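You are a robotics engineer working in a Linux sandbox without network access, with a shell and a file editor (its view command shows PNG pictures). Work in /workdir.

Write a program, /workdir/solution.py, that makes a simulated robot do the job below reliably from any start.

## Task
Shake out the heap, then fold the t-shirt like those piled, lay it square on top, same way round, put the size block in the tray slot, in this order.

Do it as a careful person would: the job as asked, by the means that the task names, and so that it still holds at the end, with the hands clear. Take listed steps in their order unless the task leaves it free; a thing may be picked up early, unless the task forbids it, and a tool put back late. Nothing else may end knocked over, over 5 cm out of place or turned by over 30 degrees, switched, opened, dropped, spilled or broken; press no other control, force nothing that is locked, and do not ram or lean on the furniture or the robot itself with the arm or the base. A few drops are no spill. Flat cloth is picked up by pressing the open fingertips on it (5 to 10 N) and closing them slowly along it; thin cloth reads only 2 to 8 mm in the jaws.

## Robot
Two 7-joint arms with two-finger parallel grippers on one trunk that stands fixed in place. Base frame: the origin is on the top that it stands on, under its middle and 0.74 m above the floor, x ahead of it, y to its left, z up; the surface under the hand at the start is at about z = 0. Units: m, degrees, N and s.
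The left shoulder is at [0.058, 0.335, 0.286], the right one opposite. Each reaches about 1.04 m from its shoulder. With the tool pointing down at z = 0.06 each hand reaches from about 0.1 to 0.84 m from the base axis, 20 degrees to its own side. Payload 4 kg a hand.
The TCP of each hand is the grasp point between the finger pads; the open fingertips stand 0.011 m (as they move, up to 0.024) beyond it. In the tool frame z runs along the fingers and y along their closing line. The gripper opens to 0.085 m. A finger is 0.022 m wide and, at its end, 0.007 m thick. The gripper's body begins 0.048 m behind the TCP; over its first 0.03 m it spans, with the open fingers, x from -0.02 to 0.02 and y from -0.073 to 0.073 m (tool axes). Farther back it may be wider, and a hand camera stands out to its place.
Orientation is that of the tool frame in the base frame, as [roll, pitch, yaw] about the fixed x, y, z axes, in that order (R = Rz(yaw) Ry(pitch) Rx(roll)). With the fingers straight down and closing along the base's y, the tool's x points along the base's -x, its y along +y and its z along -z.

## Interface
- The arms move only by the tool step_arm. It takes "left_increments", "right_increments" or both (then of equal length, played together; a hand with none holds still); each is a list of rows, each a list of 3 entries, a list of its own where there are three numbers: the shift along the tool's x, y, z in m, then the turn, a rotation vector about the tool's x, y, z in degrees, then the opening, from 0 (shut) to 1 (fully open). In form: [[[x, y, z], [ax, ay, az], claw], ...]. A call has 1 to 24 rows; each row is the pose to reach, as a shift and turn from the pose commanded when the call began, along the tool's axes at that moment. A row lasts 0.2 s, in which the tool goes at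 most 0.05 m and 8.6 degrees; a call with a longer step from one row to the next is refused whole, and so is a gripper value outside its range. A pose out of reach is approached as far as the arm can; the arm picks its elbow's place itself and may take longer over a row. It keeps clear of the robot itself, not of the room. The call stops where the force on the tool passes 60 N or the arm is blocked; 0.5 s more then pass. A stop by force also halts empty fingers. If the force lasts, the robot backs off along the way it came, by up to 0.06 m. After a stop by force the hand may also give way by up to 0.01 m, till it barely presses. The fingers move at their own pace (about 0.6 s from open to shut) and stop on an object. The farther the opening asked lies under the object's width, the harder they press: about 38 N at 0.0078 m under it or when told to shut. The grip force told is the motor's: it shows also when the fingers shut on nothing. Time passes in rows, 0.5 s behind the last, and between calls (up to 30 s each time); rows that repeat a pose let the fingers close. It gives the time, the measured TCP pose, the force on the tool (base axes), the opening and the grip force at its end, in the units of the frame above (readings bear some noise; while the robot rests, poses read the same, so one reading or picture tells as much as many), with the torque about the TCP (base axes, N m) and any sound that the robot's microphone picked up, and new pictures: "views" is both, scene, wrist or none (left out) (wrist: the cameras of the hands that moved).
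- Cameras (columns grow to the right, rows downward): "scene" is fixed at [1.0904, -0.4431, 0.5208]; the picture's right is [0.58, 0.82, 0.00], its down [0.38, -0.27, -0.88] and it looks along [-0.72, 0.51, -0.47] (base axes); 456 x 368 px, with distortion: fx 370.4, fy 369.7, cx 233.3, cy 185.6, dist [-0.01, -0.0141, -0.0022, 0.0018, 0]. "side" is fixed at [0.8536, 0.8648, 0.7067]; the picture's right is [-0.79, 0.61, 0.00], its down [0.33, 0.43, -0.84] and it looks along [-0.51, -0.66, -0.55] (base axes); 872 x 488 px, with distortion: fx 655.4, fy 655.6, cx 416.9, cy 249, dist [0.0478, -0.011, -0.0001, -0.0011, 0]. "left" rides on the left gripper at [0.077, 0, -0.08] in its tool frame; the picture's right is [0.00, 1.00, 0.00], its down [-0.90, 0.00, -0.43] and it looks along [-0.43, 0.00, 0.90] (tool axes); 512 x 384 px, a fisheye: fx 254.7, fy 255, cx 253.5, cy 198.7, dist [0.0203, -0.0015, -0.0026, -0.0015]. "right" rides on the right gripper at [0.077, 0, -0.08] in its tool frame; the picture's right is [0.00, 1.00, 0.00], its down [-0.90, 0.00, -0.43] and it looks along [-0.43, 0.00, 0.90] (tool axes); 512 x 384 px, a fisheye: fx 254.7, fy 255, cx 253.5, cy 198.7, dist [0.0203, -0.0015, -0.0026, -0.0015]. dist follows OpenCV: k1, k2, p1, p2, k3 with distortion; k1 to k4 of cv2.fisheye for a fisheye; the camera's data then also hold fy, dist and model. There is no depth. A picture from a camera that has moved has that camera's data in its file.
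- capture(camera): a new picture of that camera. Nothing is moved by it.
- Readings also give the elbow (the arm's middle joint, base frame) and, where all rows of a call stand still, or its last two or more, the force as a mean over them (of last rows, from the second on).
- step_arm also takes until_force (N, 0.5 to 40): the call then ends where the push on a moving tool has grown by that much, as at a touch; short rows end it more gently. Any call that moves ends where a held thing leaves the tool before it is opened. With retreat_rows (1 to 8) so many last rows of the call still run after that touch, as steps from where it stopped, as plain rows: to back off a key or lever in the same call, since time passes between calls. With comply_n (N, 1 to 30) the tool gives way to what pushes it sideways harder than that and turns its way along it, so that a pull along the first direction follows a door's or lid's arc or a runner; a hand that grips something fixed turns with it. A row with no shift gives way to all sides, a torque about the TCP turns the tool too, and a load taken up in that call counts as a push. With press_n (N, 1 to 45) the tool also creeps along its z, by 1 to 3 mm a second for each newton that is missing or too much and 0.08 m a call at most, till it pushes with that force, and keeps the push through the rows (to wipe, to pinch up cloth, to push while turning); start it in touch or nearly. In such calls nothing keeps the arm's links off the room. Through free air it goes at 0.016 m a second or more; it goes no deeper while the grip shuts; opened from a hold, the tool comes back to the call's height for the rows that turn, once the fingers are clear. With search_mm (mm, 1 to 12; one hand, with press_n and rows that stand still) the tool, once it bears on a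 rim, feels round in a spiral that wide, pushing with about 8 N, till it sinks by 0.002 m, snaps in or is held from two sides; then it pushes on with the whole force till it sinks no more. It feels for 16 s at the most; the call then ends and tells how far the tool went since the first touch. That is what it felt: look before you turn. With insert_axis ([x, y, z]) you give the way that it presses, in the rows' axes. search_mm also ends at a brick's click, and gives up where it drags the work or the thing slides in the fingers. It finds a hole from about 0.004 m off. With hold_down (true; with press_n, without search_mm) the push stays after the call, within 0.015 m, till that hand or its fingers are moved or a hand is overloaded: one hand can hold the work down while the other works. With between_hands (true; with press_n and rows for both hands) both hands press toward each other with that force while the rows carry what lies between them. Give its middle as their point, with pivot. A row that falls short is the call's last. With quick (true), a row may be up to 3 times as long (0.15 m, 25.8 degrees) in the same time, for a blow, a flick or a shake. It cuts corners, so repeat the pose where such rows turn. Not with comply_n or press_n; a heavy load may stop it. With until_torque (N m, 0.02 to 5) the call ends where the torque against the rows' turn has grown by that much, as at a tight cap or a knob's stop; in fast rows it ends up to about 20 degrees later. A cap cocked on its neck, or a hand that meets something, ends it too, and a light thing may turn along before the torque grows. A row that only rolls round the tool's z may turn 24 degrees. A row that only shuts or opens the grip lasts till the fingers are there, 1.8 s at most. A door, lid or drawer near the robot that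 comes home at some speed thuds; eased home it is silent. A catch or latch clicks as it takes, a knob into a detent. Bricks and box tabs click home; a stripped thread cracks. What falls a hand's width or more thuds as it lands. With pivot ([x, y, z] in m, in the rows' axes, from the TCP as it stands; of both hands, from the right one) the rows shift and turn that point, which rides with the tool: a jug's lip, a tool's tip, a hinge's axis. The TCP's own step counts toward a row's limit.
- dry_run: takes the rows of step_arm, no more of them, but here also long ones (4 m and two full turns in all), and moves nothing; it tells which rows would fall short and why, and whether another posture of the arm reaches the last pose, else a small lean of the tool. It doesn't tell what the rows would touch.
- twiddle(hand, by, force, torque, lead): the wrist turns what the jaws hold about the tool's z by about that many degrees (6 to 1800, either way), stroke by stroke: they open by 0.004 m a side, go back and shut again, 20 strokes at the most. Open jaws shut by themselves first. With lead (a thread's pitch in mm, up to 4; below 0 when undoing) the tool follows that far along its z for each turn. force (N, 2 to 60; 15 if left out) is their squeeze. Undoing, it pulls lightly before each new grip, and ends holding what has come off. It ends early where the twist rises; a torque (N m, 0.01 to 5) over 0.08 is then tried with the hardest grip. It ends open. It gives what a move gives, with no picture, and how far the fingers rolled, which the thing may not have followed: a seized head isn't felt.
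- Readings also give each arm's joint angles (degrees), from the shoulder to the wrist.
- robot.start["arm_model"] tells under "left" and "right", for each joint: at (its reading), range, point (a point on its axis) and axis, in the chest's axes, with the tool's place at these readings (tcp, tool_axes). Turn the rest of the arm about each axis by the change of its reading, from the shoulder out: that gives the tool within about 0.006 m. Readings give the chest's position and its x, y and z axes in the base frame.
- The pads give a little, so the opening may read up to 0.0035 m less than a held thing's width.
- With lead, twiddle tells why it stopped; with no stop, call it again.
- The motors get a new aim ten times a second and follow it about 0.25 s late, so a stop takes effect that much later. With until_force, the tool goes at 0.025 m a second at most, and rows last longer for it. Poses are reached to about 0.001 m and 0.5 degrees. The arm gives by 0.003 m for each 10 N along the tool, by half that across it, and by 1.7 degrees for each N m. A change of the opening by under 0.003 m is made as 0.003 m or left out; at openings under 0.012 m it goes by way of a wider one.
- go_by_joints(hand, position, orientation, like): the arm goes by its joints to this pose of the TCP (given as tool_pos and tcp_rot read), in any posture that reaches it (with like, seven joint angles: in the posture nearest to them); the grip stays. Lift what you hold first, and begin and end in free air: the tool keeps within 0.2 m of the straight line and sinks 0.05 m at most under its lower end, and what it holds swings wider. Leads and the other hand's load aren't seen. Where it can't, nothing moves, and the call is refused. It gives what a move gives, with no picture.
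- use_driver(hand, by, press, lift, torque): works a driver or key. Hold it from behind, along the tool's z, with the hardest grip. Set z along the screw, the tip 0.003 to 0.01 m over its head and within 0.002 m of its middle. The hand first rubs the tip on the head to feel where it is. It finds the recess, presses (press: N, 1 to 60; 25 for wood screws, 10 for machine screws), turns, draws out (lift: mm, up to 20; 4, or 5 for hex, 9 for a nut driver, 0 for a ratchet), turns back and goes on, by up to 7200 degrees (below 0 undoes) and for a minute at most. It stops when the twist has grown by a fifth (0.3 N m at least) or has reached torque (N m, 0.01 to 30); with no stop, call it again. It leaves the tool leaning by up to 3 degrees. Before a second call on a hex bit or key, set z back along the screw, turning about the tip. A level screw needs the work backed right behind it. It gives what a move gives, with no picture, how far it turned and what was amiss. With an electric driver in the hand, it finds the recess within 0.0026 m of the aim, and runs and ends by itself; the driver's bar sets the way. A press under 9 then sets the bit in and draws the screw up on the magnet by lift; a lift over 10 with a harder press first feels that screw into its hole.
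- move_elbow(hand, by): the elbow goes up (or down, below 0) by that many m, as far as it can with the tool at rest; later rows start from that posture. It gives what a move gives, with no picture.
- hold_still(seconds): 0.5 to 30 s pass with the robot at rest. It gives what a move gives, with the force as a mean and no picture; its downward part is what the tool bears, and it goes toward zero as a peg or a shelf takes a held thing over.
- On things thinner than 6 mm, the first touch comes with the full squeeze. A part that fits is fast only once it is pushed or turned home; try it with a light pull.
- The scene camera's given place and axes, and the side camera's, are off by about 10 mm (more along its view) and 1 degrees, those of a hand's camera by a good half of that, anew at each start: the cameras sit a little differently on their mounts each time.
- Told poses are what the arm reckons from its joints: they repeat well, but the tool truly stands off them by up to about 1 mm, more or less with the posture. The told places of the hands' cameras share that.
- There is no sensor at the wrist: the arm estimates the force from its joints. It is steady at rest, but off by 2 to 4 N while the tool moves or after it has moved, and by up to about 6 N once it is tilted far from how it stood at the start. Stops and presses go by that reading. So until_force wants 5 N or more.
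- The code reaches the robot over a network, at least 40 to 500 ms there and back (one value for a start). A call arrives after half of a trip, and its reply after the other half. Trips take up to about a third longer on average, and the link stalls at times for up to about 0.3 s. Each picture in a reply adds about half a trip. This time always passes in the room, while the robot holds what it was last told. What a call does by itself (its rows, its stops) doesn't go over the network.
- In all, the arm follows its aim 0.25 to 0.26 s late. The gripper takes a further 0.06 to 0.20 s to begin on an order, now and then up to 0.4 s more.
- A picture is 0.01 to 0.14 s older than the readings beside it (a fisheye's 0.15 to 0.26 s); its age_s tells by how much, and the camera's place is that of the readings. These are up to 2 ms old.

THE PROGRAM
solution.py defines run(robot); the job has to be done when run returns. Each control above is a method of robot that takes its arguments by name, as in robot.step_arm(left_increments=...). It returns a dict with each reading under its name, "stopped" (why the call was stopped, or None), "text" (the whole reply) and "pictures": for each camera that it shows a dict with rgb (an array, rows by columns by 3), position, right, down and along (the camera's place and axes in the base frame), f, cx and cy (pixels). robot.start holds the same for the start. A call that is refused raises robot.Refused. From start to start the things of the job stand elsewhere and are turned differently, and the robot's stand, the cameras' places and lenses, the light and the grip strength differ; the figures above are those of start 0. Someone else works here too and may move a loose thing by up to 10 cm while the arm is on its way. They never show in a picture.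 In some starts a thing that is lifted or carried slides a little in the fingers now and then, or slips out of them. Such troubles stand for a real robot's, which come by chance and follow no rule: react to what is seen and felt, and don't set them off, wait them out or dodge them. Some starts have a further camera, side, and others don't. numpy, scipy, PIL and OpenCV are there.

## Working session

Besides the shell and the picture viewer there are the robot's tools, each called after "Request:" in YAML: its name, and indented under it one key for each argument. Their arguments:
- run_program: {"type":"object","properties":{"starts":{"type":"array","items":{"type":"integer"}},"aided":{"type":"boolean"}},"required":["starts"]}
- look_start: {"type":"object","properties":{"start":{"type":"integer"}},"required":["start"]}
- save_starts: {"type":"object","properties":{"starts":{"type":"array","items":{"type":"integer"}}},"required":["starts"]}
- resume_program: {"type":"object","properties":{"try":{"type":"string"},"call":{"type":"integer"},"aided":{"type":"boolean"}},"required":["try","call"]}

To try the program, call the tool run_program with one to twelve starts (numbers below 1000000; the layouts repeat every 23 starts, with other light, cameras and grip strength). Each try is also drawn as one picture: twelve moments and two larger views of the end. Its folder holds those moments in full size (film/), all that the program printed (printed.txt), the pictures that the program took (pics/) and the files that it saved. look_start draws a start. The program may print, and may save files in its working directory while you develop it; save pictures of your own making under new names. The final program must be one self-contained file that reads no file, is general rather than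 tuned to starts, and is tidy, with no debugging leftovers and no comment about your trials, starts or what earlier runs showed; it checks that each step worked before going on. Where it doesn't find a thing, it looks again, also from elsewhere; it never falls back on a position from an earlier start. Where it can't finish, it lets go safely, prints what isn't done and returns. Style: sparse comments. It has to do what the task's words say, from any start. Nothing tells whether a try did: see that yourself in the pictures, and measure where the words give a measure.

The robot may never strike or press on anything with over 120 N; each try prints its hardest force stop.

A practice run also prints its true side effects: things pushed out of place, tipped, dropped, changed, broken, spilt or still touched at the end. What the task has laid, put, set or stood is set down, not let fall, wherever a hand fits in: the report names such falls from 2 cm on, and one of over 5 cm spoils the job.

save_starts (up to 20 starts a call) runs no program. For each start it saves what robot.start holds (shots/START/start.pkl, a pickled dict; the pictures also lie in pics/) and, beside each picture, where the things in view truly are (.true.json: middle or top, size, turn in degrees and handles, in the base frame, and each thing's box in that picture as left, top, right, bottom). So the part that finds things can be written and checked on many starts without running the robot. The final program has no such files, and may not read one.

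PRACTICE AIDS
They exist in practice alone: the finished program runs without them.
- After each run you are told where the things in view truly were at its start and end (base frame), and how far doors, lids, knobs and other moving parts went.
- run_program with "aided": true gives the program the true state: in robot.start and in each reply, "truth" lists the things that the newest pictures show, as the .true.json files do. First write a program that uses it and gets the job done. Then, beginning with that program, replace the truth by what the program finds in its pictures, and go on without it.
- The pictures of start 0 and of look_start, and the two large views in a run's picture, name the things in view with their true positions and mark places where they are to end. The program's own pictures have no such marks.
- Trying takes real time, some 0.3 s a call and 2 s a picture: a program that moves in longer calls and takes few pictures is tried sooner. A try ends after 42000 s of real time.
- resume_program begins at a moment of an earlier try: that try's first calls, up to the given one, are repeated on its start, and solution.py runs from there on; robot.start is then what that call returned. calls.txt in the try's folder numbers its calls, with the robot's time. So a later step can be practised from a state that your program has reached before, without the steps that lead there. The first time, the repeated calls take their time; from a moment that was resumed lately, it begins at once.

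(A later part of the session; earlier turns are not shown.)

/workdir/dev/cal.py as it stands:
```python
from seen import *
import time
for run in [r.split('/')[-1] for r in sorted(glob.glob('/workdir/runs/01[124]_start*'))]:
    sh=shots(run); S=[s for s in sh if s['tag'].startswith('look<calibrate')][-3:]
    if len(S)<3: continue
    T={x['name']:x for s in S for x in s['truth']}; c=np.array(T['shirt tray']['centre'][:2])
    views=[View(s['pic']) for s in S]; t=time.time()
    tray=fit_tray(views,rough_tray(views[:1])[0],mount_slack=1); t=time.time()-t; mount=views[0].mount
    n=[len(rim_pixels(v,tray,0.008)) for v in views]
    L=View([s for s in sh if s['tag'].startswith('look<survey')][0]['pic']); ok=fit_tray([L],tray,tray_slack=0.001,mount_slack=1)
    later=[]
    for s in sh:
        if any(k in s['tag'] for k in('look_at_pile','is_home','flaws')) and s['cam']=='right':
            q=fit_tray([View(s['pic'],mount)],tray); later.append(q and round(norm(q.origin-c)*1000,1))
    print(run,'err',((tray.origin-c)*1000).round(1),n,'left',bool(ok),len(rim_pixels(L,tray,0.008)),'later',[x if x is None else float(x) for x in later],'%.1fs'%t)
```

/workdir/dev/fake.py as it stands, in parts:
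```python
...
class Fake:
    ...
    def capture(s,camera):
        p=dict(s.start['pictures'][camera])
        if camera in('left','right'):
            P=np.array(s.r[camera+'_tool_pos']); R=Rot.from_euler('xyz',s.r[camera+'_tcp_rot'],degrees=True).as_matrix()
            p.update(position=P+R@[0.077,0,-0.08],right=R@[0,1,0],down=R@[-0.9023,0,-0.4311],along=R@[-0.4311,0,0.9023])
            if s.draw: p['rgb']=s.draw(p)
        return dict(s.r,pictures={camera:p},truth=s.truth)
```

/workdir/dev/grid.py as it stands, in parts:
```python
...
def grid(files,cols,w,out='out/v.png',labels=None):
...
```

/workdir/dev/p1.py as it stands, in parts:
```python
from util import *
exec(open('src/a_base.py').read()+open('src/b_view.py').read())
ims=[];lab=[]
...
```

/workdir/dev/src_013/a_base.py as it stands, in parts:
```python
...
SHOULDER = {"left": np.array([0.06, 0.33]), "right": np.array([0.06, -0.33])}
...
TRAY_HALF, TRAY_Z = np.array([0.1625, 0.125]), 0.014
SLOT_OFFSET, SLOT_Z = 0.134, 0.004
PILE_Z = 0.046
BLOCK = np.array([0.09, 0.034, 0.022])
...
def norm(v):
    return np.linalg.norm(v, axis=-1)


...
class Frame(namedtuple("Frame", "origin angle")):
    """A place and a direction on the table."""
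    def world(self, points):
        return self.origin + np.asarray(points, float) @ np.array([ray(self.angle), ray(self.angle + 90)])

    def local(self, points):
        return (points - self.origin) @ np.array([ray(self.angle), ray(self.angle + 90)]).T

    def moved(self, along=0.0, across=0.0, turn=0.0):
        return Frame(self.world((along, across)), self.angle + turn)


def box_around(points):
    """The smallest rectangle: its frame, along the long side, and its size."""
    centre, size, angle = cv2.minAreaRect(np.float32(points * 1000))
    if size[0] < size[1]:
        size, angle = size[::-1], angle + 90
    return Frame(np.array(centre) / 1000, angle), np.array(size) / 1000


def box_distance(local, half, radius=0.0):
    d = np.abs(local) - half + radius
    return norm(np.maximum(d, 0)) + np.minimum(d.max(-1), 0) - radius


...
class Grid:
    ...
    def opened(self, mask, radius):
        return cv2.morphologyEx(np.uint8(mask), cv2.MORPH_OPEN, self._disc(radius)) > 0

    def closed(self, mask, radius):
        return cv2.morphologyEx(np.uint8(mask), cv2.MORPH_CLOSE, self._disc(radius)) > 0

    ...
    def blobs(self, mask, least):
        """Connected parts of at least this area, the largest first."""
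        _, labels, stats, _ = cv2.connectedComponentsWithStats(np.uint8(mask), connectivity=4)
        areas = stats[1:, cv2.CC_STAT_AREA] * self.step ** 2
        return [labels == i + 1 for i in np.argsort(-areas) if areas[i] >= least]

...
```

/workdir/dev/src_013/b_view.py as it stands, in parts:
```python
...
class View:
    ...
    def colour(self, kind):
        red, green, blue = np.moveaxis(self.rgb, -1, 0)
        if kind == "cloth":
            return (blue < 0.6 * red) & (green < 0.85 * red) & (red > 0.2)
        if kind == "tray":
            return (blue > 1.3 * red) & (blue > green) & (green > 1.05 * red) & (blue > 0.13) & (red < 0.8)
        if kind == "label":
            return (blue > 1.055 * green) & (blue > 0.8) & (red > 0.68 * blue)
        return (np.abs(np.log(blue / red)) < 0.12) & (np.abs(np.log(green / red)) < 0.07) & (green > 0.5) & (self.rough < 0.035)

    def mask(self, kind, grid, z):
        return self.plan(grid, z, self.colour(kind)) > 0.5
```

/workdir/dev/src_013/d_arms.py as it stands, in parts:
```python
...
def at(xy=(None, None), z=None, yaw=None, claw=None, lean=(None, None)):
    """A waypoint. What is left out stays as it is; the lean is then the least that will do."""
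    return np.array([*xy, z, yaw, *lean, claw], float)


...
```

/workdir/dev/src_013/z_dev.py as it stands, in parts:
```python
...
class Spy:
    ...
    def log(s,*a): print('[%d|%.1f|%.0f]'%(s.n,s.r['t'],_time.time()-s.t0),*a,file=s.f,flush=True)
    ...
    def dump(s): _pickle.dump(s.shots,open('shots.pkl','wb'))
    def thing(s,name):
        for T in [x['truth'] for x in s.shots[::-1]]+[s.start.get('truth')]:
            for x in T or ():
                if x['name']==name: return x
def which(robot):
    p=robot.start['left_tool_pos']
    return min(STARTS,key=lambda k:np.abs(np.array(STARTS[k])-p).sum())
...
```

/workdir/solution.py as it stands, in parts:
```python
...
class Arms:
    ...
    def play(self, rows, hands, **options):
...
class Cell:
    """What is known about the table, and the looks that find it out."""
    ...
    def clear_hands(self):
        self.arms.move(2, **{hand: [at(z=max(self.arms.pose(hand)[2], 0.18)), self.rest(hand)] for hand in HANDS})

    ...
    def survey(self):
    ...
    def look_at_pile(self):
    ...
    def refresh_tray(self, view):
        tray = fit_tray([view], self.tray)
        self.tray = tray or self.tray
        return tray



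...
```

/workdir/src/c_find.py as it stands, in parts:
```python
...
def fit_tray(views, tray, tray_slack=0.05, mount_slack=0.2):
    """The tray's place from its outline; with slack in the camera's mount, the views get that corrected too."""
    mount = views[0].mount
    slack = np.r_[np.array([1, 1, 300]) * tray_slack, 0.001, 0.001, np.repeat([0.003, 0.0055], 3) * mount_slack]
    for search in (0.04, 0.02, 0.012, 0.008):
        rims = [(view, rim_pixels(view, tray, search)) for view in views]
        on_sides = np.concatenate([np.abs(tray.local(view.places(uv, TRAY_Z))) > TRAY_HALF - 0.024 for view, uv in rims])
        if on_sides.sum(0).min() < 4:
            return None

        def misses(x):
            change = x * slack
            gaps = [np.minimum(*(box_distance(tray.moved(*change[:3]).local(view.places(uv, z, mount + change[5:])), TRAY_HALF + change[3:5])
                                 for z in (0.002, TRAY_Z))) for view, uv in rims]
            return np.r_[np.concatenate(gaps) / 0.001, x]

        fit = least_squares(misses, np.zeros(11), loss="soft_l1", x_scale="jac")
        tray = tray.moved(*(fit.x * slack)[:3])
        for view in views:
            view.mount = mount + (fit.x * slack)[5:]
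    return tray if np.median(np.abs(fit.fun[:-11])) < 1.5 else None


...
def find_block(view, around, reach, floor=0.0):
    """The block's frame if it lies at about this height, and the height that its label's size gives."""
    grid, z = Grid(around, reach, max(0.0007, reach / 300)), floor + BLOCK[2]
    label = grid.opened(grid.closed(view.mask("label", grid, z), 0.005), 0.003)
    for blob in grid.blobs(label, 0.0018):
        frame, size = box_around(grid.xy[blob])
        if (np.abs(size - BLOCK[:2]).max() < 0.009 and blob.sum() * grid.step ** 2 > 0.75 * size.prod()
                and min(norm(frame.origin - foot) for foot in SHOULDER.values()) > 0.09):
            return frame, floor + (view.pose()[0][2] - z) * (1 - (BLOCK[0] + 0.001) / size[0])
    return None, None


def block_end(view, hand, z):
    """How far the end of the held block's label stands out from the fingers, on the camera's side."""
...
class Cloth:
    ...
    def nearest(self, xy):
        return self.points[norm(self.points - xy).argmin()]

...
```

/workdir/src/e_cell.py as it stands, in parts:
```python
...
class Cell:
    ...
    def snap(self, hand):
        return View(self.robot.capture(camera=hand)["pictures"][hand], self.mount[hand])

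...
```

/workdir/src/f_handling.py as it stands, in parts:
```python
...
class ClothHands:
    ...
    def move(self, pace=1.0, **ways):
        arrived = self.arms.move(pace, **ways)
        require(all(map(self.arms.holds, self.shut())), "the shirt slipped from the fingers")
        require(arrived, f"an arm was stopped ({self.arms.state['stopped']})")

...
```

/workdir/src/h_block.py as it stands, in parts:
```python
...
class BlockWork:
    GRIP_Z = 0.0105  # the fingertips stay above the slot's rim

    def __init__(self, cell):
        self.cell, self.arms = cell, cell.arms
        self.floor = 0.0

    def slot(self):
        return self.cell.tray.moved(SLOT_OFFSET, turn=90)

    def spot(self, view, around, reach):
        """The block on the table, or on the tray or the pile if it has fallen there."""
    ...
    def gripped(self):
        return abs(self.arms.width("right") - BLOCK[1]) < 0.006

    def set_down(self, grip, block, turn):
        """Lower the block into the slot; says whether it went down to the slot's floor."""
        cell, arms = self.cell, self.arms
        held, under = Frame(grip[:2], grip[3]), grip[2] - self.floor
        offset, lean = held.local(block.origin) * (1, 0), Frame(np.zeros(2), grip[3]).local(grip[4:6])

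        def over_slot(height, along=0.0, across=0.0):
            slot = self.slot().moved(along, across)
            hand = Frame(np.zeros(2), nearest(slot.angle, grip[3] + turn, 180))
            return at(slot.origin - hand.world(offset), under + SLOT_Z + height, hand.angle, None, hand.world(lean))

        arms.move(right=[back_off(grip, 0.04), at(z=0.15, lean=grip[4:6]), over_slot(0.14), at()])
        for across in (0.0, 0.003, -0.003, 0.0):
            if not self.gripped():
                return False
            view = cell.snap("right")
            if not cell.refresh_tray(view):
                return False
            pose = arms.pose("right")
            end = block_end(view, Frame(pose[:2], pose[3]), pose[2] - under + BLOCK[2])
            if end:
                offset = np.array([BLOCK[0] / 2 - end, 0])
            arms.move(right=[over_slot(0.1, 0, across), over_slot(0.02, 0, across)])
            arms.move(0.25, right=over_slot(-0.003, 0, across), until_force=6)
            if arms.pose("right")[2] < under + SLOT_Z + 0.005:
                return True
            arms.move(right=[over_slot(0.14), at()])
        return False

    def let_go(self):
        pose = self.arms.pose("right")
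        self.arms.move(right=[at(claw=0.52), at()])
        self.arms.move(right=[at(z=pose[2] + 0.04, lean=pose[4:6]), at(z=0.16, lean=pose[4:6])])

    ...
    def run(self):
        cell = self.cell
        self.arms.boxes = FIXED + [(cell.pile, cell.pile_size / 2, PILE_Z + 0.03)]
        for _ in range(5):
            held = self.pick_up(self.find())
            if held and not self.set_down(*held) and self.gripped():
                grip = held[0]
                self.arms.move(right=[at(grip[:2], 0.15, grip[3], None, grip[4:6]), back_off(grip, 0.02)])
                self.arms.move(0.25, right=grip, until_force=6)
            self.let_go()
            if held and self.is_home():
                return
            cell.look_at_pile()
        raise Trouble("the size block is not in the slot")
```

View /workdir/out/v.png

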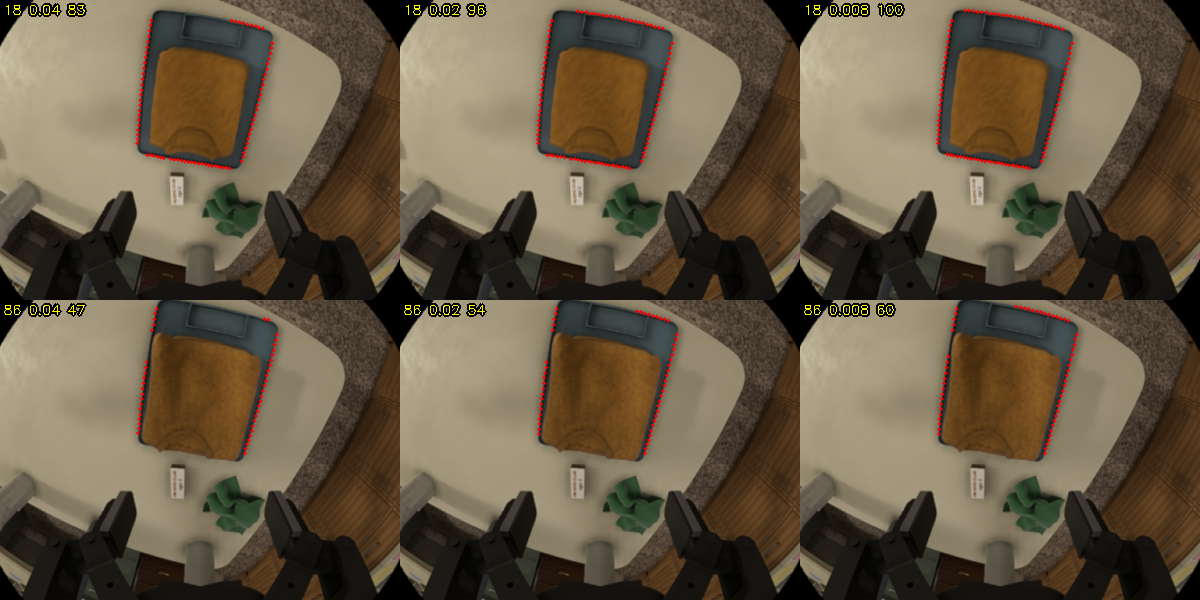

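```bash
cd /workdir && python - <<'EOF'
import re
def sub(f,a,b):
    s=open(f).read(); assert s.count(a)==1,(f,a,s.count(a)); open(f,'w').write(s.replace(a,b))
sub('src/c_find.py','for search in (0.04, 0.02, 0.012, 0.008):','for search in (0.018 + 0.022 * mount_slack, 0.014, 0.008):')
sub('src/b_view.py','''            return (blue > 1.055 * green) & (blue > 0.8) & (red > 0.68 * blue)
''','''            return (blue > 1.055 * green) & (blue > 0.8) & (red > 0.68 * blue)
        if kind == "shaded label":
            return (blue > 1.05 * green) & (blue > 0.6) & (red > 0.82 * blue)
''')
sub('src/c_find.py','''    label = grid.opened(grid.closed(view.mask("label", grid, z), 0.005), 0.003)
    for blob in grid.blobs(label, 0.0018):
        frame, size = box_around(grid.xy[blob])
        if (np.abs(size - BLOCK[:2]).max() < 0.009 and blob.sum() * grid.step ** 2 > 0.75 * size.prod()
                and min(norm(frame.origin - foot) for foot in SHOULDER.values()) > 0.09):
            return frame, floor + (view.pose()[0][2] - z) * (1 - (BLOCK[0] + 0.001) / size[0])
''','''    for kind in ("label", "shaded label"):
        for blob in grid.blobs(grid.opened(grid.closed(view.mask(kind, grid, z), 0.005), 0.003), 0.0018):
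            frame, size = box_around(grid.xy[blob])
            if (np.abs(size - BLOCK[:2]).max() < 0.009 and blob.sum() * grid.step ** 2 > 0.75 * size.prod()
                    and min(norm(frame.origin - foot) for foot in SHOULDER.values()) > 0.09):
                return frame, floor + (view.pose()[0][2] - z) * (1 - (BLOCK[0] + 0.001) / size[0])
''')
s=open('src/h_block.py').read()
a=s.index('    def set_down('); b=s.index('    def let_go(')
s=s[:a]+'''    def beside_tray(self, along):
        """A place on the tray's free side."""
        tray = self.cell.tray
        return tray.world((along, np.sign(tray.local(SHOULDER["left"])[1]) * (TRAY_HALF[1] + 0.06)))

    def set_down(self, grip, block, turn):
        """Carry the block low round the pile and lower it into the slot; says whether it went down to the slot's floor."""
        cell, arms = self.cell, self.arms
        held, under = Frame(grip[:2], grip[3]), grip[2] - self.floor
        offset, lean = held.local(block.origin) * (1, 0), Frame(np.zeros(2), grip[3]).local(grip[4:6])

        def over_slot(z, across=0.0, place=None):
            slot = self.slot().moved(0, across)
            hand = Frame(np.zeros(2), nearest(slot.angle, grip[3] + turn, 180))
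            return at((slot.origin if place is None else place) - hand.world(offset), under + z, hand.angle, None, hand.world(lean))

        out, corner = self.beside_tray(cell.tray.local(grip[:2])[0]), self.beside_tray(SLOT_OFFSET)
        crosses_pile = box_distance(cell.pile.local(np.linspace(grip[:2], out, 20)), cell.pile_size / 2).min() < 0.03
        z = under + (PILE_Z + 0.065 if crosses_pile else self.CARRY_Z)
        arms.move(right=[at(z=z, lean=grip[4:6]), at(out, z), over_slot(self.CARRY_Z, place=corner)])
        if self.gripped():
            arms.move(0.6, right=[over_slot(self.CARRY_Z), at()])
        for across in (0.0, 0.0, 0.003, -0.003):
            if not self.gripped():
                return False
            pose = arms.pose("right")
            end = block_end(cell.snap("right"), Frame(pose[:2], pose[3]), pose[2] - under + BLOCK[2])
            if end:
                offset = np.array([BLOCK[0] / 2 - end, 0])
            arms.move(right=over_slot(0.024, across))
            arms.move(0.25, right=over_slot(SLOT_Z - 0.003, across), until_force=6)
            if arms.pose("right")[2] < under + SLOT_Z + 0.005:
                return True
            arms.move(right=[over_slot(self.CARRY_Z), at()])
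        if self.gripped():
            cell.block = Frame(self.beside_tray(0.08), self.slot().angle)
            arms.move(0.6, right=[over_slot(self.CARRY_Z, place=corner), over_slot(0.02, place=cell.block.origin)])
            arms.move(0.25, right=over_slot(-0.001, place=cell.block.origin), until_force=6)
        return False

'''+s[b:]
a=s.index('            if held and not self.set_down'); b=s.index('            self.let_go()')
s=s[:a]+'''            if held:
                self.set_down(*held)
'''+s[b:]
s=s.replace('''slot's rim
''','''slot's rim
    CARRY_Z = 0.038  # of the block's underside
''',1)
open('src/h_block.py','w').write(s)
EOF
python dev/cal.py | awk '{print $1,$3,$4,$5,$(NF-4),$(NF-3),$(NF-2),$(NF-1)}' | grep -E "None|start2 |start1 "; sed -n 60,150p src/h_block.py
```

```text
011_start1 [0.1 0.2] [100, True 100 later [0.5]
011_start2 [-0.3 0.7] [99, True 100 later [1.0]
012_start1 [0.2 0.1] [100, later [0.4, 0.5, 1.0]
012_start2 [-0.3 0.8] [99, [1.2, 1.2, 1.3, 2.4]
            self.arms.move(2, right=[at(above[:2], self.floor + 0.16, above[3], above[6], above[4:6]), above, at()])
            seen = self.spot(self.cell.snap("right"), block.origin, 0.17)
            if not seen:
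                return None
            still = norm(seen.origin - block.origin) < 0.008 and abs(nearest(seen.angle - block.angle, 0, 180)) < 6
            block = seen
            if still:
                pose, turn = self.grip_pose(block)
                if not self.arms.move(right=[back_off(pose, 0.03)]) or not self.arms.move(right=pose, until_force=10):
                    return None
                self.arms.move(right=[at(claw=0.2), at()])
                return (self.arms.pose("right"), block, turn) if self.gripped() else None
        return None

    def gripped(self):
        return abs(self.arms.width("right") - BLOCK[1]) < 0.006

    def beside_tray(self, along):
        """A place on the tray's free side."""
        tray = self.cell.tray
        return tray.world((along, np.sign(tray.local(SHOULDER["left"])[1]) * (TRAY_HALF[1] + 0.06)))

    def set_down(self, grip, block, turn):
        """Carry the block low round the pile and lower it into the slot; says whether it went down to the slot's floor."""
        cell, arms = self.cell, self.arms
        held, under = Frame(grip[:2], grip[3]), grip[2] - self.floor
        offset, lean = held.local(block.origin) * (1, 0), Frame(np.zeros(2), grip[3]).local(grip[4:6])

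        def over_slot(z, across=0.0, place=None):
            slot = self.slot().moved(0, across)
            hand = Frame(np.zeros(2), nearest(slot.angle, grip[3] + turn, 180))
            return at((slot.origin if place is None else place) - hand.world(offset), under + z, hand.angle, None, hand.world(lean))

        out, corner = self.beside_tray(cell.tray.local(grip[:2])[0]), self.beside_tray(SLOT_OFFSET)
        crosses_pile = box_distance(cell.pile.local(np.linspace(grip[:2], out, 20)), cell.pile_size / 2).min() < 0.03
        z = under + (PILE_Z + 0.065 if crosses_pile else self.CARRY_Z)
        arms.move(right=[at(z=z, lean=grip[4:6]), at(out, z), over_slot(self.CARRY_Z, place=corner)])
        if self.gripped():
            arms.move(0.6, right=[over_slot(self.CARRY_Z), at()])
        for across in (0.0, 0.0, 0.003, -0.003):
            if not self.gripped():
                return False
            pose = arms.pose("right")
            end = block_end(cell.snap("right"), Frame(pose[:2], pose[3]), pose[2] - under + BLOCK[2])
            if end:
                offset = np.array([BLOCK[0] / 2 - end, 0])
            arms.move(right=over_slot(0.024, across))
            arms.move(0.25, right=over_slot(SLOT_Z - 0.003, across), until_force=6)
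            if arms.pose("right")[2] < under + SLOT_Z + 0.005:
                return True
            arms.move(right=[over_slot(self.CARRY_Z), at()])
        if self.gripped():
            cell.block = Frame(self.beside_tray(0.08), self.slot().angle)
            arms.move(0.6, right=[over_slot(self.CARRY_Z, place=corner), over_slot(0.02, place=cell.block.origin)])
            arms.move(0.25, right=over_slot(-0.001, place=cell.block.origin), until_force=6)
        return False

    def let_go(self):
        pose = self.arms.pose("right")
        self.arms.move(right=[at(claw=0.52), at()])
        self.arms.move(right=[at(z=pose[2] + 0.04, lean=pose[4:6]), at(z=0.16, lean=pose[4:6])])

    def is_home(self):
        slot = self.slot()
        view = self.cell.look("right", slot.origin, 0.3)
        self.cell.refresh_tray(view)
        block = find_block(view, slot.origin, 0.2, SLOT_Z)[0]
        self.cell.block = block or self.cell.block
        corners = block and self.slot().local(block.world(BLOCK[:2] / 2 * [(1, 1), (1, -1), (-1, 1), (-1, -1)]))
        return bool(block) and (np.abs(corners) < (0.057, 0.024)).all()

    def run(self):
        cell = self.cell
        self.arms.boxes = FIXED + [(cell.pile, cell.pile_size / 2, PILE_Z + 0.03)]
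        for _ in range(5):
            held = self.pick_up(self.find())
            if held:
                self.set_down(*held)
            self.let_go()
            if held and self.is_home():
                return
            cell.look_at_pile()
        raise Trouble("the size block is not in the slot")
```

```bash
cd /workdir && python - <<'EOF'
def sub(f,a,b):
    s=open(f).read(); assert s.count(a)==1,(f,a,s.count(a)); open(f,'w').write(s.replace(a,b))
s=open('src/h_block.py').read()
a=s.index('    def set_down('); b=s.index('    def let_go(')
s=s[:a]+'''    def set_down(self, grip, block, turn):
        """Carry the block low round the pile and lower it into the slot or, failing that, onto the table."""
        cell, arms, slot = self.cell, self.arms, self.slot()
        held, under = Frame(grip[:2], grip[3]), grip[2] - self.floor
        turned = Frame(np.zeros(2), nearest(slot.angle, grip[3] + turn, 180))
        offset, lean = held.local(block.origin) * (1, 0), turned.world(held.local(grip[:2] + grip[4:6]))

        def over(place, z):
            return at(place - turned.world(offset), under + z, turned.angle, None, lean)

        out = self.beside_tray(cell.tray.local(grip[:2])[0])
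        crosses_pile = box_distance(cell.pile.local(np.linspace(grip[:2], out, 20)), cell.pile_size / 2).min() < 0.03
        z = under + (self.HIGH if crosses_pile else self.LOW)
        arrived = (arms.move(right=[at(z=z, lean=grip[4:6]), at(out, z, lean=grip[4:6]), over(self.beside_tray(SLOT_OFFSET), self.LOW)])
                   and arms.move(0.6, right=[over(slot.origin, self.LOW), at()]))
        for across in (0.0, 0.003, -0.003):
            if not arrived or not self.gripped():
                break
            pose, aim = arms.pose("right"), slot.world((0, across))
            end = block_end(cell.snap("right"), Frame(pose[:2], pose[3]), pose[2] - under + BLOCK[2])
            if end:
                offset = np.array([BLOCK[0] / 2 - end, 0])
            arms.move(right=over(aim, 0.024))
            arms.move(0.25, right=over(aim, SLOT_Z - 0.003), until_force=6)
            if arms.pose("right")[2] < under + SLOT_Z + 0.005:
                return
            arms.move(right=[over(aim, self.LOW), at()])
        if self.gripped():
            spare = self.beside_tray(0.05)
            arms.move(right=[at(z=under + self.HIGH, lean=arms.pose("right")[4:6]), over(spare, self.HIGH), over(spare, 0.02)])
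            arms.move(0.25, right=over(spare, -0.002), until_force=6)

'''+s[b:]
open('src/h_block.py','w').write(s)
sub('src/h_block.py',"    CARRY_Z = 0.038  # of the block's underside\n","    LOW, HIGH = 0.038, 0.11  # heights of the block's underside that clear the tray and the pile\n")
sub('src/h_block.py','''        self.cell.refresh_tray(view)
        block =''','''        if not self.cell.refresh_tray(view):
            self.cell.look_at_pile()
        block =''')
EOF
cat > src/x6.py <<'EOF'

DROPS=True
def run(robot):
    spy=Spy(robot); cell=Cell(spy); spy.arms=cell.arms; spy.limit=1500
    try:
        cell.survey(); spy.log('tray',cell.tray,'pile',cell.pile,cell.pile_size,'block',cell.block,'mount',cell.mount['right']*1000,cell.mount['left']*1000)
        _pickle.dump((cell.table,cell.bare,tuple(cell.tray),tuple(cell.pile),cell.mount),open('maps.pkl','wb'))
        B=BlockWork(cell); play=cell.arms.play; left=[[0.12,0.3,0.55,0.9,1.3,1.7][which(robot)%6] if DROPS else None]
        def dropping(rows,hands,**kw):
            if left[0] is None or _sys._getframe(2).f_code.co_name!='set_down': return play(rows,hands,**kw)
            if left[0]>1: left[0]-=1; return play(rows,hands,**kw)
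            k=int(len(rows)*left[0]); left[0]=None; rows=rows[:k+4].copy(); rows[k:,1,6]=0.5
            play(rows,hands,**kw); spy.capture(camera='right'); spy.log('DROPPED',spy.thing('size block')); print('dropped',{k:v for k,v in spy.thing('size block').items() if k in('centre','tilt')})
            return False
        cell.arms.play=dropping
        B.run(); cell.clear_hands(); print('done',B.floor,spy.r['t'])
    except Exception:
        spy.log(_tb.format_exc()); print('EXC',_sys.exc_info()[1])
    spy.dump()
EOF
./mk.sh x6 && python -m pyflakes solution.py | head; sed -n 1,60p dev/fake.py
```

```text
"""Kinematic stand-in for the robot: checks row limits and catches coding errors."""
import pickle, json, numpy as np, sys
from scipy.spatial.transform import Rotation as Rot
class Fake:
    class Refused(Exception): pass
    def __init__(s,k,draw=None):
        s.start=pickle.load(open(f'/workdir/shots/{k}/start.pkl','rb'))
        T={}
        for c in ('scene','side','left','right'):
            for x in json.load(open(f'/workdir/shots/{k}/pics/000_{c}.true.json'))['things']: T[x['name']]=x
        s.truth=list(T.values()); s.start['truth']=s.truth
        s.r={a:b for a,b in s.start.items() if a!='pictures'}; s.draw=draw; s.rows=0
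    def _set(s,h,P,R):
        s.r[h+'_tool_pos']=np.round(P,4).tolist(); s.r[h+'_tcp_rot']=Rot.from_matrix(R).as_euler('xyz',degrees=True).tolist()
    def step_arm(s,quick=False,**kw):
        s.r=dict(s.r); n=0
        for h in ('left','right'):
            rows=kw.get(h+'_increments')
            if rows is None: continue
            assert 1<=len(rows)<=24; n=len(rows)
            P=np.array(s.r[h+'_tool_pos']); R=Rot.from_euler('xyz',s.r[h+'_tcp_rot'],degrees=True).as_matrix()
            p0,r0=np.zeros(3),Rot.identity(); m=3 if quick else 1; sg=-1 if h=='left' else 1; j=list(s.r[h+'_joint angles'])
            sh=np.array([0.06,0.33*-sg])
            for p,rv,c in rows:
                r=Rot.from_rotvec(rv,degrees=True); d=(r0.inv()*r).as_rotvec(degrees=True)
                if np.linalg.norm(np.array(p)-p0)>0.05*m or np.linalg.norm(d)>8.6*m: raise s.Refused(f'{h} step {np.linalg.norm(np.array(p)-p0)} {np.linalg.norm(d)}')
                a=(P+R@p0)[:2]-sh; b=(P+R@p)[:2]-sh
                j[6]+=sg*(-d[2]-np.degrees(np.arctan2(a[0]*b[1]-a[1]*b[0],a@b)))
                if abs(j[6])>175: print('J7 limit',h,j[6])
                W=P+R@p-0.3095*(R@r.as_matrix())[:,2]-np.r_[sh,0.286]
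                if not 0.243<np.linalg.norm(W)<0.735: print('REACH',h,np.round(P+R@p,3),round(np.linalg.norm(W),3))
                p0,r0=np.array(p),r
            s._set(h,P+R@p0,R@r0.as_matrix()); s.r[h+'_joint angles']=j
            s.r[h+'_gripper_width']=max(0.006,c*0.085)
        s.r['t']+=0.2*n+0.8
        return s.r
    def go_by_joints(s,hand,position,orientation,like=None):
        s.r=dict(s.r); s._set(hand,np.array(position),Rot.from_euler('xyz',orientation,degrees=True).as_matrix()); s.r[hand+'_joint angles']=like; return s.r
    def hold_still(s,seconds): return s.r
    def capture(s,camera):
        p=dict(s.start['pictures'][camera])
        if camera in('left','right'):
            P=np.array(s.r[camera+'_tool_pos']); R=Rot.from_euler('xyz',s.r[camera+'_tcp_rot'],degrees=True).as_matrix()
            p.update(position=P+R@[0.077,0,-0.08],right=R@[0,1,0],down=R@[-0.9023,0,-0.4311],along=R@[-0.4311,0,0.9023])
            if s.draw: p['rgb']=s.draw(p)
        return dict(s.r,pictures={camera:p},truth=s.truth)
python3.13: No module named pyflakes
```

Request:
run_program:
  starts: [24,25,26,27,28,29,30,31,32,33,34,35]
  aided: true

```text
start 24: the program ran to its end; ended at 84 s after 50 calls; force stops 0; side effects: none; picture: runs/015_start24/film.png
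truly, at the start (base frame, m): orange club t-shirt middle [0.186, 0.61, 0.034], its own corners (two of the hem, then the upper outer ends) [[0.182, 0.541, 0.002], [0.186, 0.596, 0.001], [0.281, 0.632, 0.001], [0.101, 0.555, 0.005]], the middle of its top edge [0.197, 0.701, 0.002], 21% lying open; size block middle [0.302, -0.176, 0.011], turned 18.0 degrees; tray slot top [0.678, -0.126, 0.004], turned 100.0 degrees; folded orange club t-shirt middle [0.517, -0.151, 0.035], turned 101.0 degrees; folded orange club t-shirt middle [0.524, -0.155, 0.014], turned 99.0 degrees; shirt tray middle [0.547, -0.149, 0.007], turned 100.0 degrees
truly, at the end (base frame, m): orange club t-shirt middle [0.186, 0.61, 0.034], its own corners (two of the hem, then the upper outer ends) [[0.182, 0.541, 0.002], [0.186, 0.596, 0.001], [0.281, 0.632, 0.001], [0.101, 0.555, 0.005]], the middle of its top edge [0.197, 0.701, 0.002], 21% lying open; size block middle [0.676, -0.122, 0.015], turned 101.0 degrees; tray slot top [0.678, -0.125, 0.004], turned 100.0 degrees; green cloth middle [0.277, -0.35, 0.021], its own corners [[0.242, -0.266, 0.023], [0.369, -0.306, 0.003], [0.309, -0.326, 0.043], [0.184, -0.337, 0.001]], 30% lying open
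dropped {'centre': [0.296, -0.176, 0.011], 'tilt': 0}
done 0.0 83.8

start 25: the program ran to its end; ended at 77 s after 50 calls; force stops 0; side effects: none; picture: runs/015_start25/film.png
truly, at the start (base frame, m): orange club t-shirt middle [0.262, 0.543, 0.034], its own corners (two of the hem, then the upper outer ends) [[0.27, 0.474, 0.002], [0.264, 0.53, 0.001], [0.352, 0.582, 0.001], [0.188, 0.475, 0.005]], the middle of its top edge [0.257, 0.635, 0.002], 20% lying open; size block middle [0.325, -0.16, 0.011], turned 84.0 degrees; tray slot top [0.685, -0.224, 0.004], turned 83.0 degrees; folded orange club t-shirt middle [0.523, -0.201, 0.035], turned 84.0 degrees; folded orange club t-shirt middle [0.529, -0.207, 0.014], turned 82.0 degrees; shirt tray middle [0.553, -0.208, 0.007], turned 83.0 degrees
truly, at the end (base frame, m): orange club t-shirt middle [0.262, 0.543, 0.034], its own corners (two of the hem, then the upper outer ends) [[0.27, 0.474, 0.002], [0.264, 0.53, 0.001], [0.352, 0.582, 0.001], [0.188, 0.475, 0.005]], the middle of its top edge [0.257, 0.635, 0.002], 20% lying open; size block middle [0.687, -0.222, 0.015], turned 83.0 degrees; tray slot top [0.687, -0.224, 0.004], turned 83.0 degrees; green cloth middle [0.277, -0.35, 0.021], its own corners [[0.242, -0.266, 0.023], [0.369, -0.306, 0.003], [0.309, -0.326, 0.043], [0.184, -0.337, 0.001]], 30% lying open; folded orange club t-shirt middle [0.525, -0.201, 0.035], turned 84.0 degrees
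dropped {'centre': [0.342, -0.04, 0.011], 'tilt': 0}
done 0.0 76.7

start 26: the program ran to its end; ended at 86 s after 52 calls; force stops 0; side effects: none; picture: runs/015_start26/film.png
truly, at the start (base frame, m): orange club t-shirt middle [0.214, 0.616, 0.034], its own corners (two of the hem, then the upper outer ends) [[0.216, 0.546, 0.002], [0.216, 0.602, 0.001], [0.308, 0.645, 0.001], [0.134, 0.555, 0.005]], the middle of its top edge [0.218, 0.707, 0.002], 21% lying open; size block middle [0.323, -0.105, 0.011], turned -91.0 degrees; tray slot top [0.697, -0.193, 0.004], turned 93.0 degrees; folded orange club t-shirt middle [0.534, -0.198, 0.035], turned 94.0 degrees; folded orange club t-shirt middle [0.541, -0.203, 0.014], turned 91.0 degrees; shirt tray middle [0.564, -0.199, 0.007], turned 93.0 degrees
truly, at the end (base frame, m): orange club t-shirt middle [0.214, 0.616, 0.034], its own corners (two of the hem, then the upper outer ends) [[0.216, 0.546, 0.002], [0.216, 0.602, 0.001], [0.308, 0.645, 0.001], [0.134, 0.555, 0.005]], the middle of its top edge [0.218, 0.707, 0.002], 21% lying open; size block middle [0.698, -0.192, 0.015], turned -87.0 degrees; tray slot top [0.697, -0.193, 0.004], turned 93.0 degrees; green cloth middle [0.277, -0.35, 0.021], its own corners [[0.242, -0.266, 0.023], [0.369, -0.306, 0.003], [0.309, -0.326, 0.043], [0.184, -0.337, 0.001]], 30% lying open; folded orange club t-shirt middle [0.534, -0.198, 0.035], turned 94.0 degrees
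dropped {'centre': [0.482, -0.021, 0.011], 'tilt': 0}
done 0.0 85.6

start 27: the program ran to its end; ended at 105 s after 65 calls; force stops 0; side effects: none; picture: runs/015_start27/film.png
truly, at the start (base frame, m): orange club t-shirt middle [0.192, 0.62, 0.034], its own corners (two of the hem, then the upper outer ends) [[0.185, 0.551, 0.002], [0.192, 0.607, 0.001], [0.289, 0.637, 0.001], [0.104, 0.57, 0.005]], the middle of its top edge [0.208, 0.71, 0.002], 21% lying open; size block middle [0.312, -0.148, 0.011], turned -44.0 degrees; tray slot top [0.681, -0.199, 0.004], turned 91.0 degrees; folded orange club t-shirt middle [0.517, -0.198, 0.035], turned 92.0 degrees; folded orange club t-shirt middle [0.524, -0.203, 0.014], turned 89.0 degrees; shirt tray middle [0.547, -0.2, 0.007], turned 91.0 degrees
truly, at the end (base frame, m): orange club t-shirt middle [0.192, 0.62, 0.034], its own corners (two of the hem, then the upper outer ends) [[0.185, 0.551, 0.002], [0.192, 0.607, 0.001], [0.289, 0.637, 0.001], [0.104, 0.57, 0.005]], the middle of its top edge [0.208, 0.71, 0.002], 21% lying open; size block middle [0.685, -0.198, 0.015], turned 91.0 degrees; tray slot top [0.686, -0.199, 0.004], turned 91.0 degrees; green cloth middle [0.277, -0.35, 0.021], its own corners [[0.242, -0.266, 0.023], [0.369, -0.306, 0.003], [0.309, -0.326, 0.043], [0.184, -0.337, 0.001]], 30% lying open; folded orange club t-shirt middle [0.523, -0.198, 0.035], turned 92.0 degrees
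truly, parts that move: flat brown box right back ear turns from 90 (shut) to 0 (open) degrees: 0 at the start, 0 to 0 on the way, 0 at the end; flat brown box right side turns from 90 (shut) to 0 (open) degrees: 0 at the start, 0 to 0 on the way, 0 at the end
dropped {'centre': [0.636, -0.014, 0.011], 'tilt': 0}
done 0.0 104.5

start 28: the program ran to its end; ended at 118 s after 77 calls; force stops 0; side effects: none; picture: runs/015_start28/film.png
truly, at the start (base frame, m): orange club t-shirt middle [0.203, 0.603, 0.034], its own corners (two of the hem, then the upper outer ends) [[0.19, 0.535, 0.002], [0.201, 0.59, 0.001], [0.301, 0.613, 0.001], [0.111, 0.56, 0.005]], the middle of its top edge [0.226, 0.692, 0.002], 21% lying open; size block middle [0.332, -0.14, 0.011], turned -91.0 degrees; tray slot top [0.687, -0.132, 0.004], turned 94.0 degrees; folded orange club t-shirt middle [0.524, -0.14, 0.035], turned 95.0 degrees; folded orange club t-shirt middle [0.53, -0.145, 0.014], turned 92.0 degrees; shirt tray middle [0.554, -0.141, 0.007], turned 94.0 degrees
truly, at the end (base frame, m): orange club t-shirt middle [0.203, 0.603, 0.034], its own corners (two of the hem, then the upper outer ends) [[0.19, 0.535, 0.002], [0.201, 0.59, 0.001], [0.301, 0.613, 0.001], [0.111, 0.56, 0.005]], the middle of its top edge [0.226, 0.692, 0.002], 21% lying open; size block middle [0.685, -0.127, 0.015], turned -86.0 degrees; tray slot top [0.687, -0.132, 0.004], turned 94.0 degrees; green cloth middle [0.277, -0.35, 0.021], its own corners [[0.242, -0.266, 0.023], [0.369, -0.306, 0.003], [0.309, -0.326, 0.043], [0.184, -0.337, 0.001]], 30% lying open
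dropped {'centre': [0.683, 0.007, 0.02], 'tilt': 11}
done 0.0 117.7

start 29: the program ran to its end; ended at 88 s after 52 calls; force stops 0; side effects: none; picture: runs/015_start29/film.png
truly, at the start (base frame, m): orange club t-shirt middle [0.316, 0.339, 0.034], its own corners (two of the hem, then the upper outer ends) [[0.322, 0.27, 0.002], [0.318, 0.326, 0.001], [0.408, 0.375, 0.001], [0.239, 0.273, 0.005]], the middle of its top edge [0.314, 0.431, 0.002], 21% lying open; size block middle [0.304, -0.356, 0.011], turned 121.0 degrees; tray slot top [0.683, -0.419, 0.004], turned 89.0 degrees; folded orange club t-shirt middle [0.52, -0.414, 0.035], turned 91.0 degrees; folded orange club t-shirt middle [0.526, -0.42, 0.014], turned 88.0 degrees; shirt tray middle [0.55, -0.417, 0.007], turned 89.0 degrees
truly, at the end (base frame, m): orange club t-shirt middle [0.316, 0.339, 0.034], its own corners (two of the hem, then the upper outer ends) [[0.322, 0.27, 0.002], [0.318, 0.326, 0.001], [0.408, 0.375, 0.001], [0.239, 0.273, 0.005]], the middle of its top edge [0.314, 0.431, 0.002], 21% lying open; size block middle [0.684, -0.412, 0.015], turned 88.0 degrees; tray slot top [0.683, -0.419, 0.004], turned 89.0 degrees; folded orange club t-shirt middle [0.52, -0.414, 0.035], turned 91.0 degrees; folded orange club t-shirt middle [0.526, -0.42, 0.014], turned 88.0 degrees; green cloth middle [0.277, -0.6, 0.021], its own corners [[0.242, -0.516, 0.023], [0.369, -0.556, 0.003], [0.309, -0.576, 0.043], [0.184, -0.587, 0.001]], 30% lying open; shirt tray middle [0.55, -0.417, 0.007], turned 89.0 degrees
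dropped {'centre': [0.685, -0.396, 0.021], 'tilt': 7}
done 0.020860992261294155 88.2

start 30: the program ran to its end; ended at 97 s after 61 calls; force stops 0; side effects: none; picture: runs/015_start30/film.png
truly, at the start (base frame, m): orange club t-shirt middle [0.241, 0.311, 0.034], its own corners (two of the hem, then the upper outer ends) [[0.245, 0.242, 0.002], [0.243, 0.298, 0.001], [0.334, 0.344, 0.001], [0.163, 0.248, 0.005]], the middle of its top edge [0.242, 0.403, 0.002], 21% lying open; size block middle [0.247, -0.489, 0.011], turned 22.0 degrees; tray slot top [0.615, -0.452, 0.004], turned 92.0 degrees; folded orange club t-shirt middle [0.452, -0.456, 0.035], turned 94.0 degrees; folded orange club t-shirt middle [0.458, -0.461, 0.014], turned 91.0 degrees; shirt tray middle [0.482, -0.458, 0.007], turned 92.0 degrees
truly, at the end (base frame, m): orange club t-shirt middle [0.241, 0.311, 0.034], its own corners (two of the hem, then the upper outer ends) [[0.245, 0.242, 0.002], [0.243, 0.298, 0.001], [0.334, 0.344, 0.001], [0.163, 0.248, 0.005]], the middle of its top edge [0.242, 0.403, 0.002], 21% lying open; size block middle [0.617, -0.454, 0.015], turned -87.0 degrees; tray slot top [0.615, -0.452, 0.004], turned 92.0 degrees; folded orange club t-shirt middle [0.452, -0.456, 0.035], turned 94.0 degrees; folded orange club t-shirt middle [0.458, -0.461, 0.014], turned 91.0 degrees; shirt tray middle [0.482, -0.458, 0.007], turned 92.0 degrees; green cloth middle [0.227, -0.65, 0.021], its own corners [[0.192, -0.566, 0.023], [0.319, -0.606, 0.003], [0.259, -0.626, 0.043], [0.134, -0.637, 0.001]], 30% lying open
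dropped {'centre': [0.241, -0.411, 0.011], 'tilt': 0}
done 0.0 96.6

start 31: the program ran to its end; ended at 79 s after 50 calls; force stops 0; side effects: none; picture: runs/015_start31/film.png
truly, at the start (base frame, m): orange club t-shirt middle [0.214, 0.46, 0.034], its own corners (two of the hem, then the upper outer ends) [[0.199, 0.393, 0.002], [0.212, 0.447, 0.001], [0.312, 0.466, 0.001], [0.121, 0.421, 0.005]], the middle of its top edge [0.24, 0.548, 0.002], 21% lying open; size block middle [0.297, -0.241, 0.011], turned 8.0 degrees; tray slot top [0.688, -0.251, 0.004], turned 95.0 degrees; folded orange club t-shirt middle [0.525, -0.261, 0.035], turned 96.0 degrees
truly, at the end (base frame, m): orange club t-shirt middle [0.214, 0.46, 0.034], its own corners (two of the hem, then the upper outer ends) [[0.199, 0.393, 0.002], [0.212, 0.447, 0.001], [0.312, 0.466, 0.001], [0.121, 0.421, 0.005]], the middle of its top edge [0.24, 0.548, 0.002], 21% lying open; size block middle [0.688, -0.249, 0.015], turned 95.0 degrees; tray slot top [0.689, -0.251, 0.004], turned 94.0 degrees; green cloth middle [0.277, -0.45, 0.021], its own corners [[0.242, -0.366, 0.023], [0.369, -0.406, 0.003], [0.309, -0.426, 0.043], [0.184, -0.437, 0.001]], 30% lying open; folded orange club t-shirt middle [0.526, -0.261, 0.035], turned 96.0 degrees; folded orange club t-shirt middle [0.532, -0.266, 0.014], turned 93.0 degrees
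dropped {'centre': [0.289, -0.114, 0.011], 'tilt': 0}
done 0.0 79.2

start 32: the program ran to its end; ended at 84 s after 50 calls; force stops 0; side effects: none; picture: runs/015_start32/film.png
truly, at the start (base frame, m): orange club t-shirt middle [0.561, 0.572, 0.034], its own corners (two of the hem, then the upper outer ends) [[0.519, 0.517, 0.002], [0.553, 0.561, 0.001], [0.653, 0.539, 0.001], [0.459, 0.573, 0.005]], the middle of its top edge [0.62, 0.642, 0.002], 21% lying open; size block middle [0.087, -0.055, 0.011], turned 45.0 degrees; tray slot top [0.371, -0.261, 0.004], turned 50.0 degrees; folded orange club t-shirt middle [0.247, -0.154, 0.035], turned 51.0 degrees; folded orange club t-shirt middle [0.249, -0.163, 0.014], turned 49.0 degrees; shirt tray middle [0.268, -0.176, 0.007], turned 50.0 degrees
truly, at the end (base frame, m): orange club t-shirt middle [0.561, 0.572, 0.034], its own corners (two of the hem, then the upper outer ends) [[0.519, 0.517, 0.002], [0.553, 0.561, 0.001], [0.653, 0.539, 0.001], [0.459, 0.573, 0.005]], the middle of its top edge [0.62, 0.642, 0.002], 21% lying open; size block middle [0.37, -0.261, 0.015], turned 50.0 degrees; tray slot top [0.371, -0.261, 0.004], turned 50.0 degrees
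dropped {'centre': [0.264, 0.059, 0.011], 'tilt': 0}
done 0.0 84.0

start 33: the program ran to its end; ended at 84 s after 50 calls; force stops 0; side effects: none; picture: runs/015_start33/film.png
truly, at the start (base frame, m): orange club t-shirt middle [0.291, 0.469, 0.034], its own corners (two of the hem, then the upper outer ends) [[0.32, 0.406, 0.002], [0.298, 0.457, 0.001], [0.365, 0.533, 0.001], [0.242, 0.38, 0.005]], the middle of its top edge [0.258, 0.554, 0.002], 21% lying open; size block middle [0.296, -0.204, 0.011], turned 8.0 degrees; tray slot top [0.689, -0.281, 0.004], turned 87.0 degrees; folded orange club t-shirt middle [0.526, -0.27, 0.035], turned 88.0 degrees
truly, at the end (base frame, m): orange club t-shirt middle [0.291, 0.469, 0.034], its own corners (two of the hem, then the upper outer ends) [[0.32, 0.406, 0.002], [0.298, 0.457, 0.001], [0.365, 0.533, 0.001], [0.242, 0.38, 0.005]], the middle of its top edge [0.258, 0.554, 0.002], 21% lying open; size block middle [0.688, -0.282, 0.015], turned 87.0 degrees; tray slot top [0.689, -0.281, 0.004], turned 87.0 degrees; green cloth middle [0.277, -0.45, 0.021], its own corners [[0.242, -0.366, 0.023], [0.369, -0.406, 0.003], [0.309, -0.426, 0.043], [0.184, -0.437, 0.001]], 30% lying open; folded orange club t-shirt middle [0.526, -0.27, 0.035], turned 88.0 degrees; folded orange club t-shirt middle [0.531, -0.276, 0.014], turned 86.0 degrees
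dropped {'centre': [0.309, -0.067, 0.011], 'tilt': 0}
done 0.0 84.1

start 34: the program ran to its end; ended at 91 s after 59 calls; force stops 0; side effects: none; picture: runs/015_start34/film.png
truly, at the start (base frame, m): orange club t-shirt middle [0.191, 0.622, 0.034], its own corners (two of the hem, then the upper outer ends) [[0.188, 0.553, 0.002], [0.191, 0.608, 0.001], [0.286, 0.646, 0.001], [0.107, 0.565, 0.005]], the middle of its top edge [0.199, 0.713, 0.002], 21% lying open; size block middle [0.298, -0.225, 0.011], turned -177.0 degrees; tray slot top [0.673, -0.151, 0.004], turned 90.0 degrees; folded orange club t-shirt middle [0.509, -0.148, 0.035], turned 91.0 degrees; folded orange club t-shirt middle [0.515, -0.154, 0.014], turned 89.0 degrees; shirt tray middle [0.539, -0.151, 0.007], turned 90.0 degrees
truly, at the end (base frame, m): orange club t-shirt middle [0.191, 0.622, 0.034], its own corners (two of the hem, then the upper outer ends) [[0.188, 0.553, 0.002], [0.191, 0.608, 0.001], [0.286, 0.646, 0.001], [0.107, 0.565, 0.005]], the middle of its top edge [0.199, 0.713, 0.002], 21% lying open; size block middle [0.676, -0.149, 0.015], turned -90.0 degrees; tray slot top [0.673, -0.151, 0.004], turned 90.0 degrees; green cloth middle [0.277, -0.35, 0.021], its own corners [[0.242, -0.266, 0.023], [0.369, -0.306, 0.004], [0.309, -0.326, 0.043], [0.184, -0.337, 0.001]], 30% lying open
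dropped {'centre': [0.679, -0.028, 0.023], 'tilt': 0}
done 0.012269690202634818 91.0

start 35: the program ran to its end; ended at 136 s after 81 calls; force stops 0; side effects: none; picture: runs/015_start35/film.png
truly, at the start (base frame, m): orange club t-shirt middle [0.305, 0.288, 0.034], its own corners (two of the hem, then the upper outer ends) [[0.305, 0.218, 0.002], [0.306, 0.274, 0.001], [0.398, 0.316, 0.001], [0.223, 0.227, 0.005]], the middle of its top edge [0.309, 0.379, 0.002], 21% lying open; size block middle [0.317, -0.425, 0.011], turned 71.0 degrees; tray slot top [0.685, -0.483, 0.004], turned 92.0 degrees; folded orange club t-shirt middle [0.522, -0.485, 0.035], turned 93.0 degrees; folded orange club t-shirt middle [0.528, -0.49, 0.014], turned 90.0 degrees; shirt tray middle [0.552, -0.487, 0.007], turned 92.0 degrees
truly, at the end (base frame, m): orange club t-shirt middle [0.305, 0.288, 0.034], its own corners (two of the hem, then the upper outer ends) [[0.305, 0.218, 0.002], [0.306, 0.274, 0.001], [0.398, 0.316, 0.001], [0.223, 0.227, 0.005]], the middle of its top edge [0.309, 0.379, 0.002], 21% lying open; size block middle [0.685, -0.485, 0.015], turned -88.0 degrees; tray slot top [0.685, -0.483, 0.004], turned 92.0 degrees; folded orange club t-shirt middle [0.522, -0.485, 0.035], turned 93.0 degrees; folded orange club t-shirt middle [0.528, -0.49, 0.014], turned 90.0 degrees; shirt tray middle [0.552, -0.487, 0.007], turned 92.0 degrees; green cloth middle [0.277, -0.65, 0.021], its own corners [[0.242, -0.566, 0.023], [0.369, -0.606, 0.003], [0.309, -0.626, 0.043], [0.184, -0.637, 0.001]], 30% lying open
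dropped {'centre': [0.685, -0.466, 0.02], 'tilt': 7}
done 0.0 135.6
```

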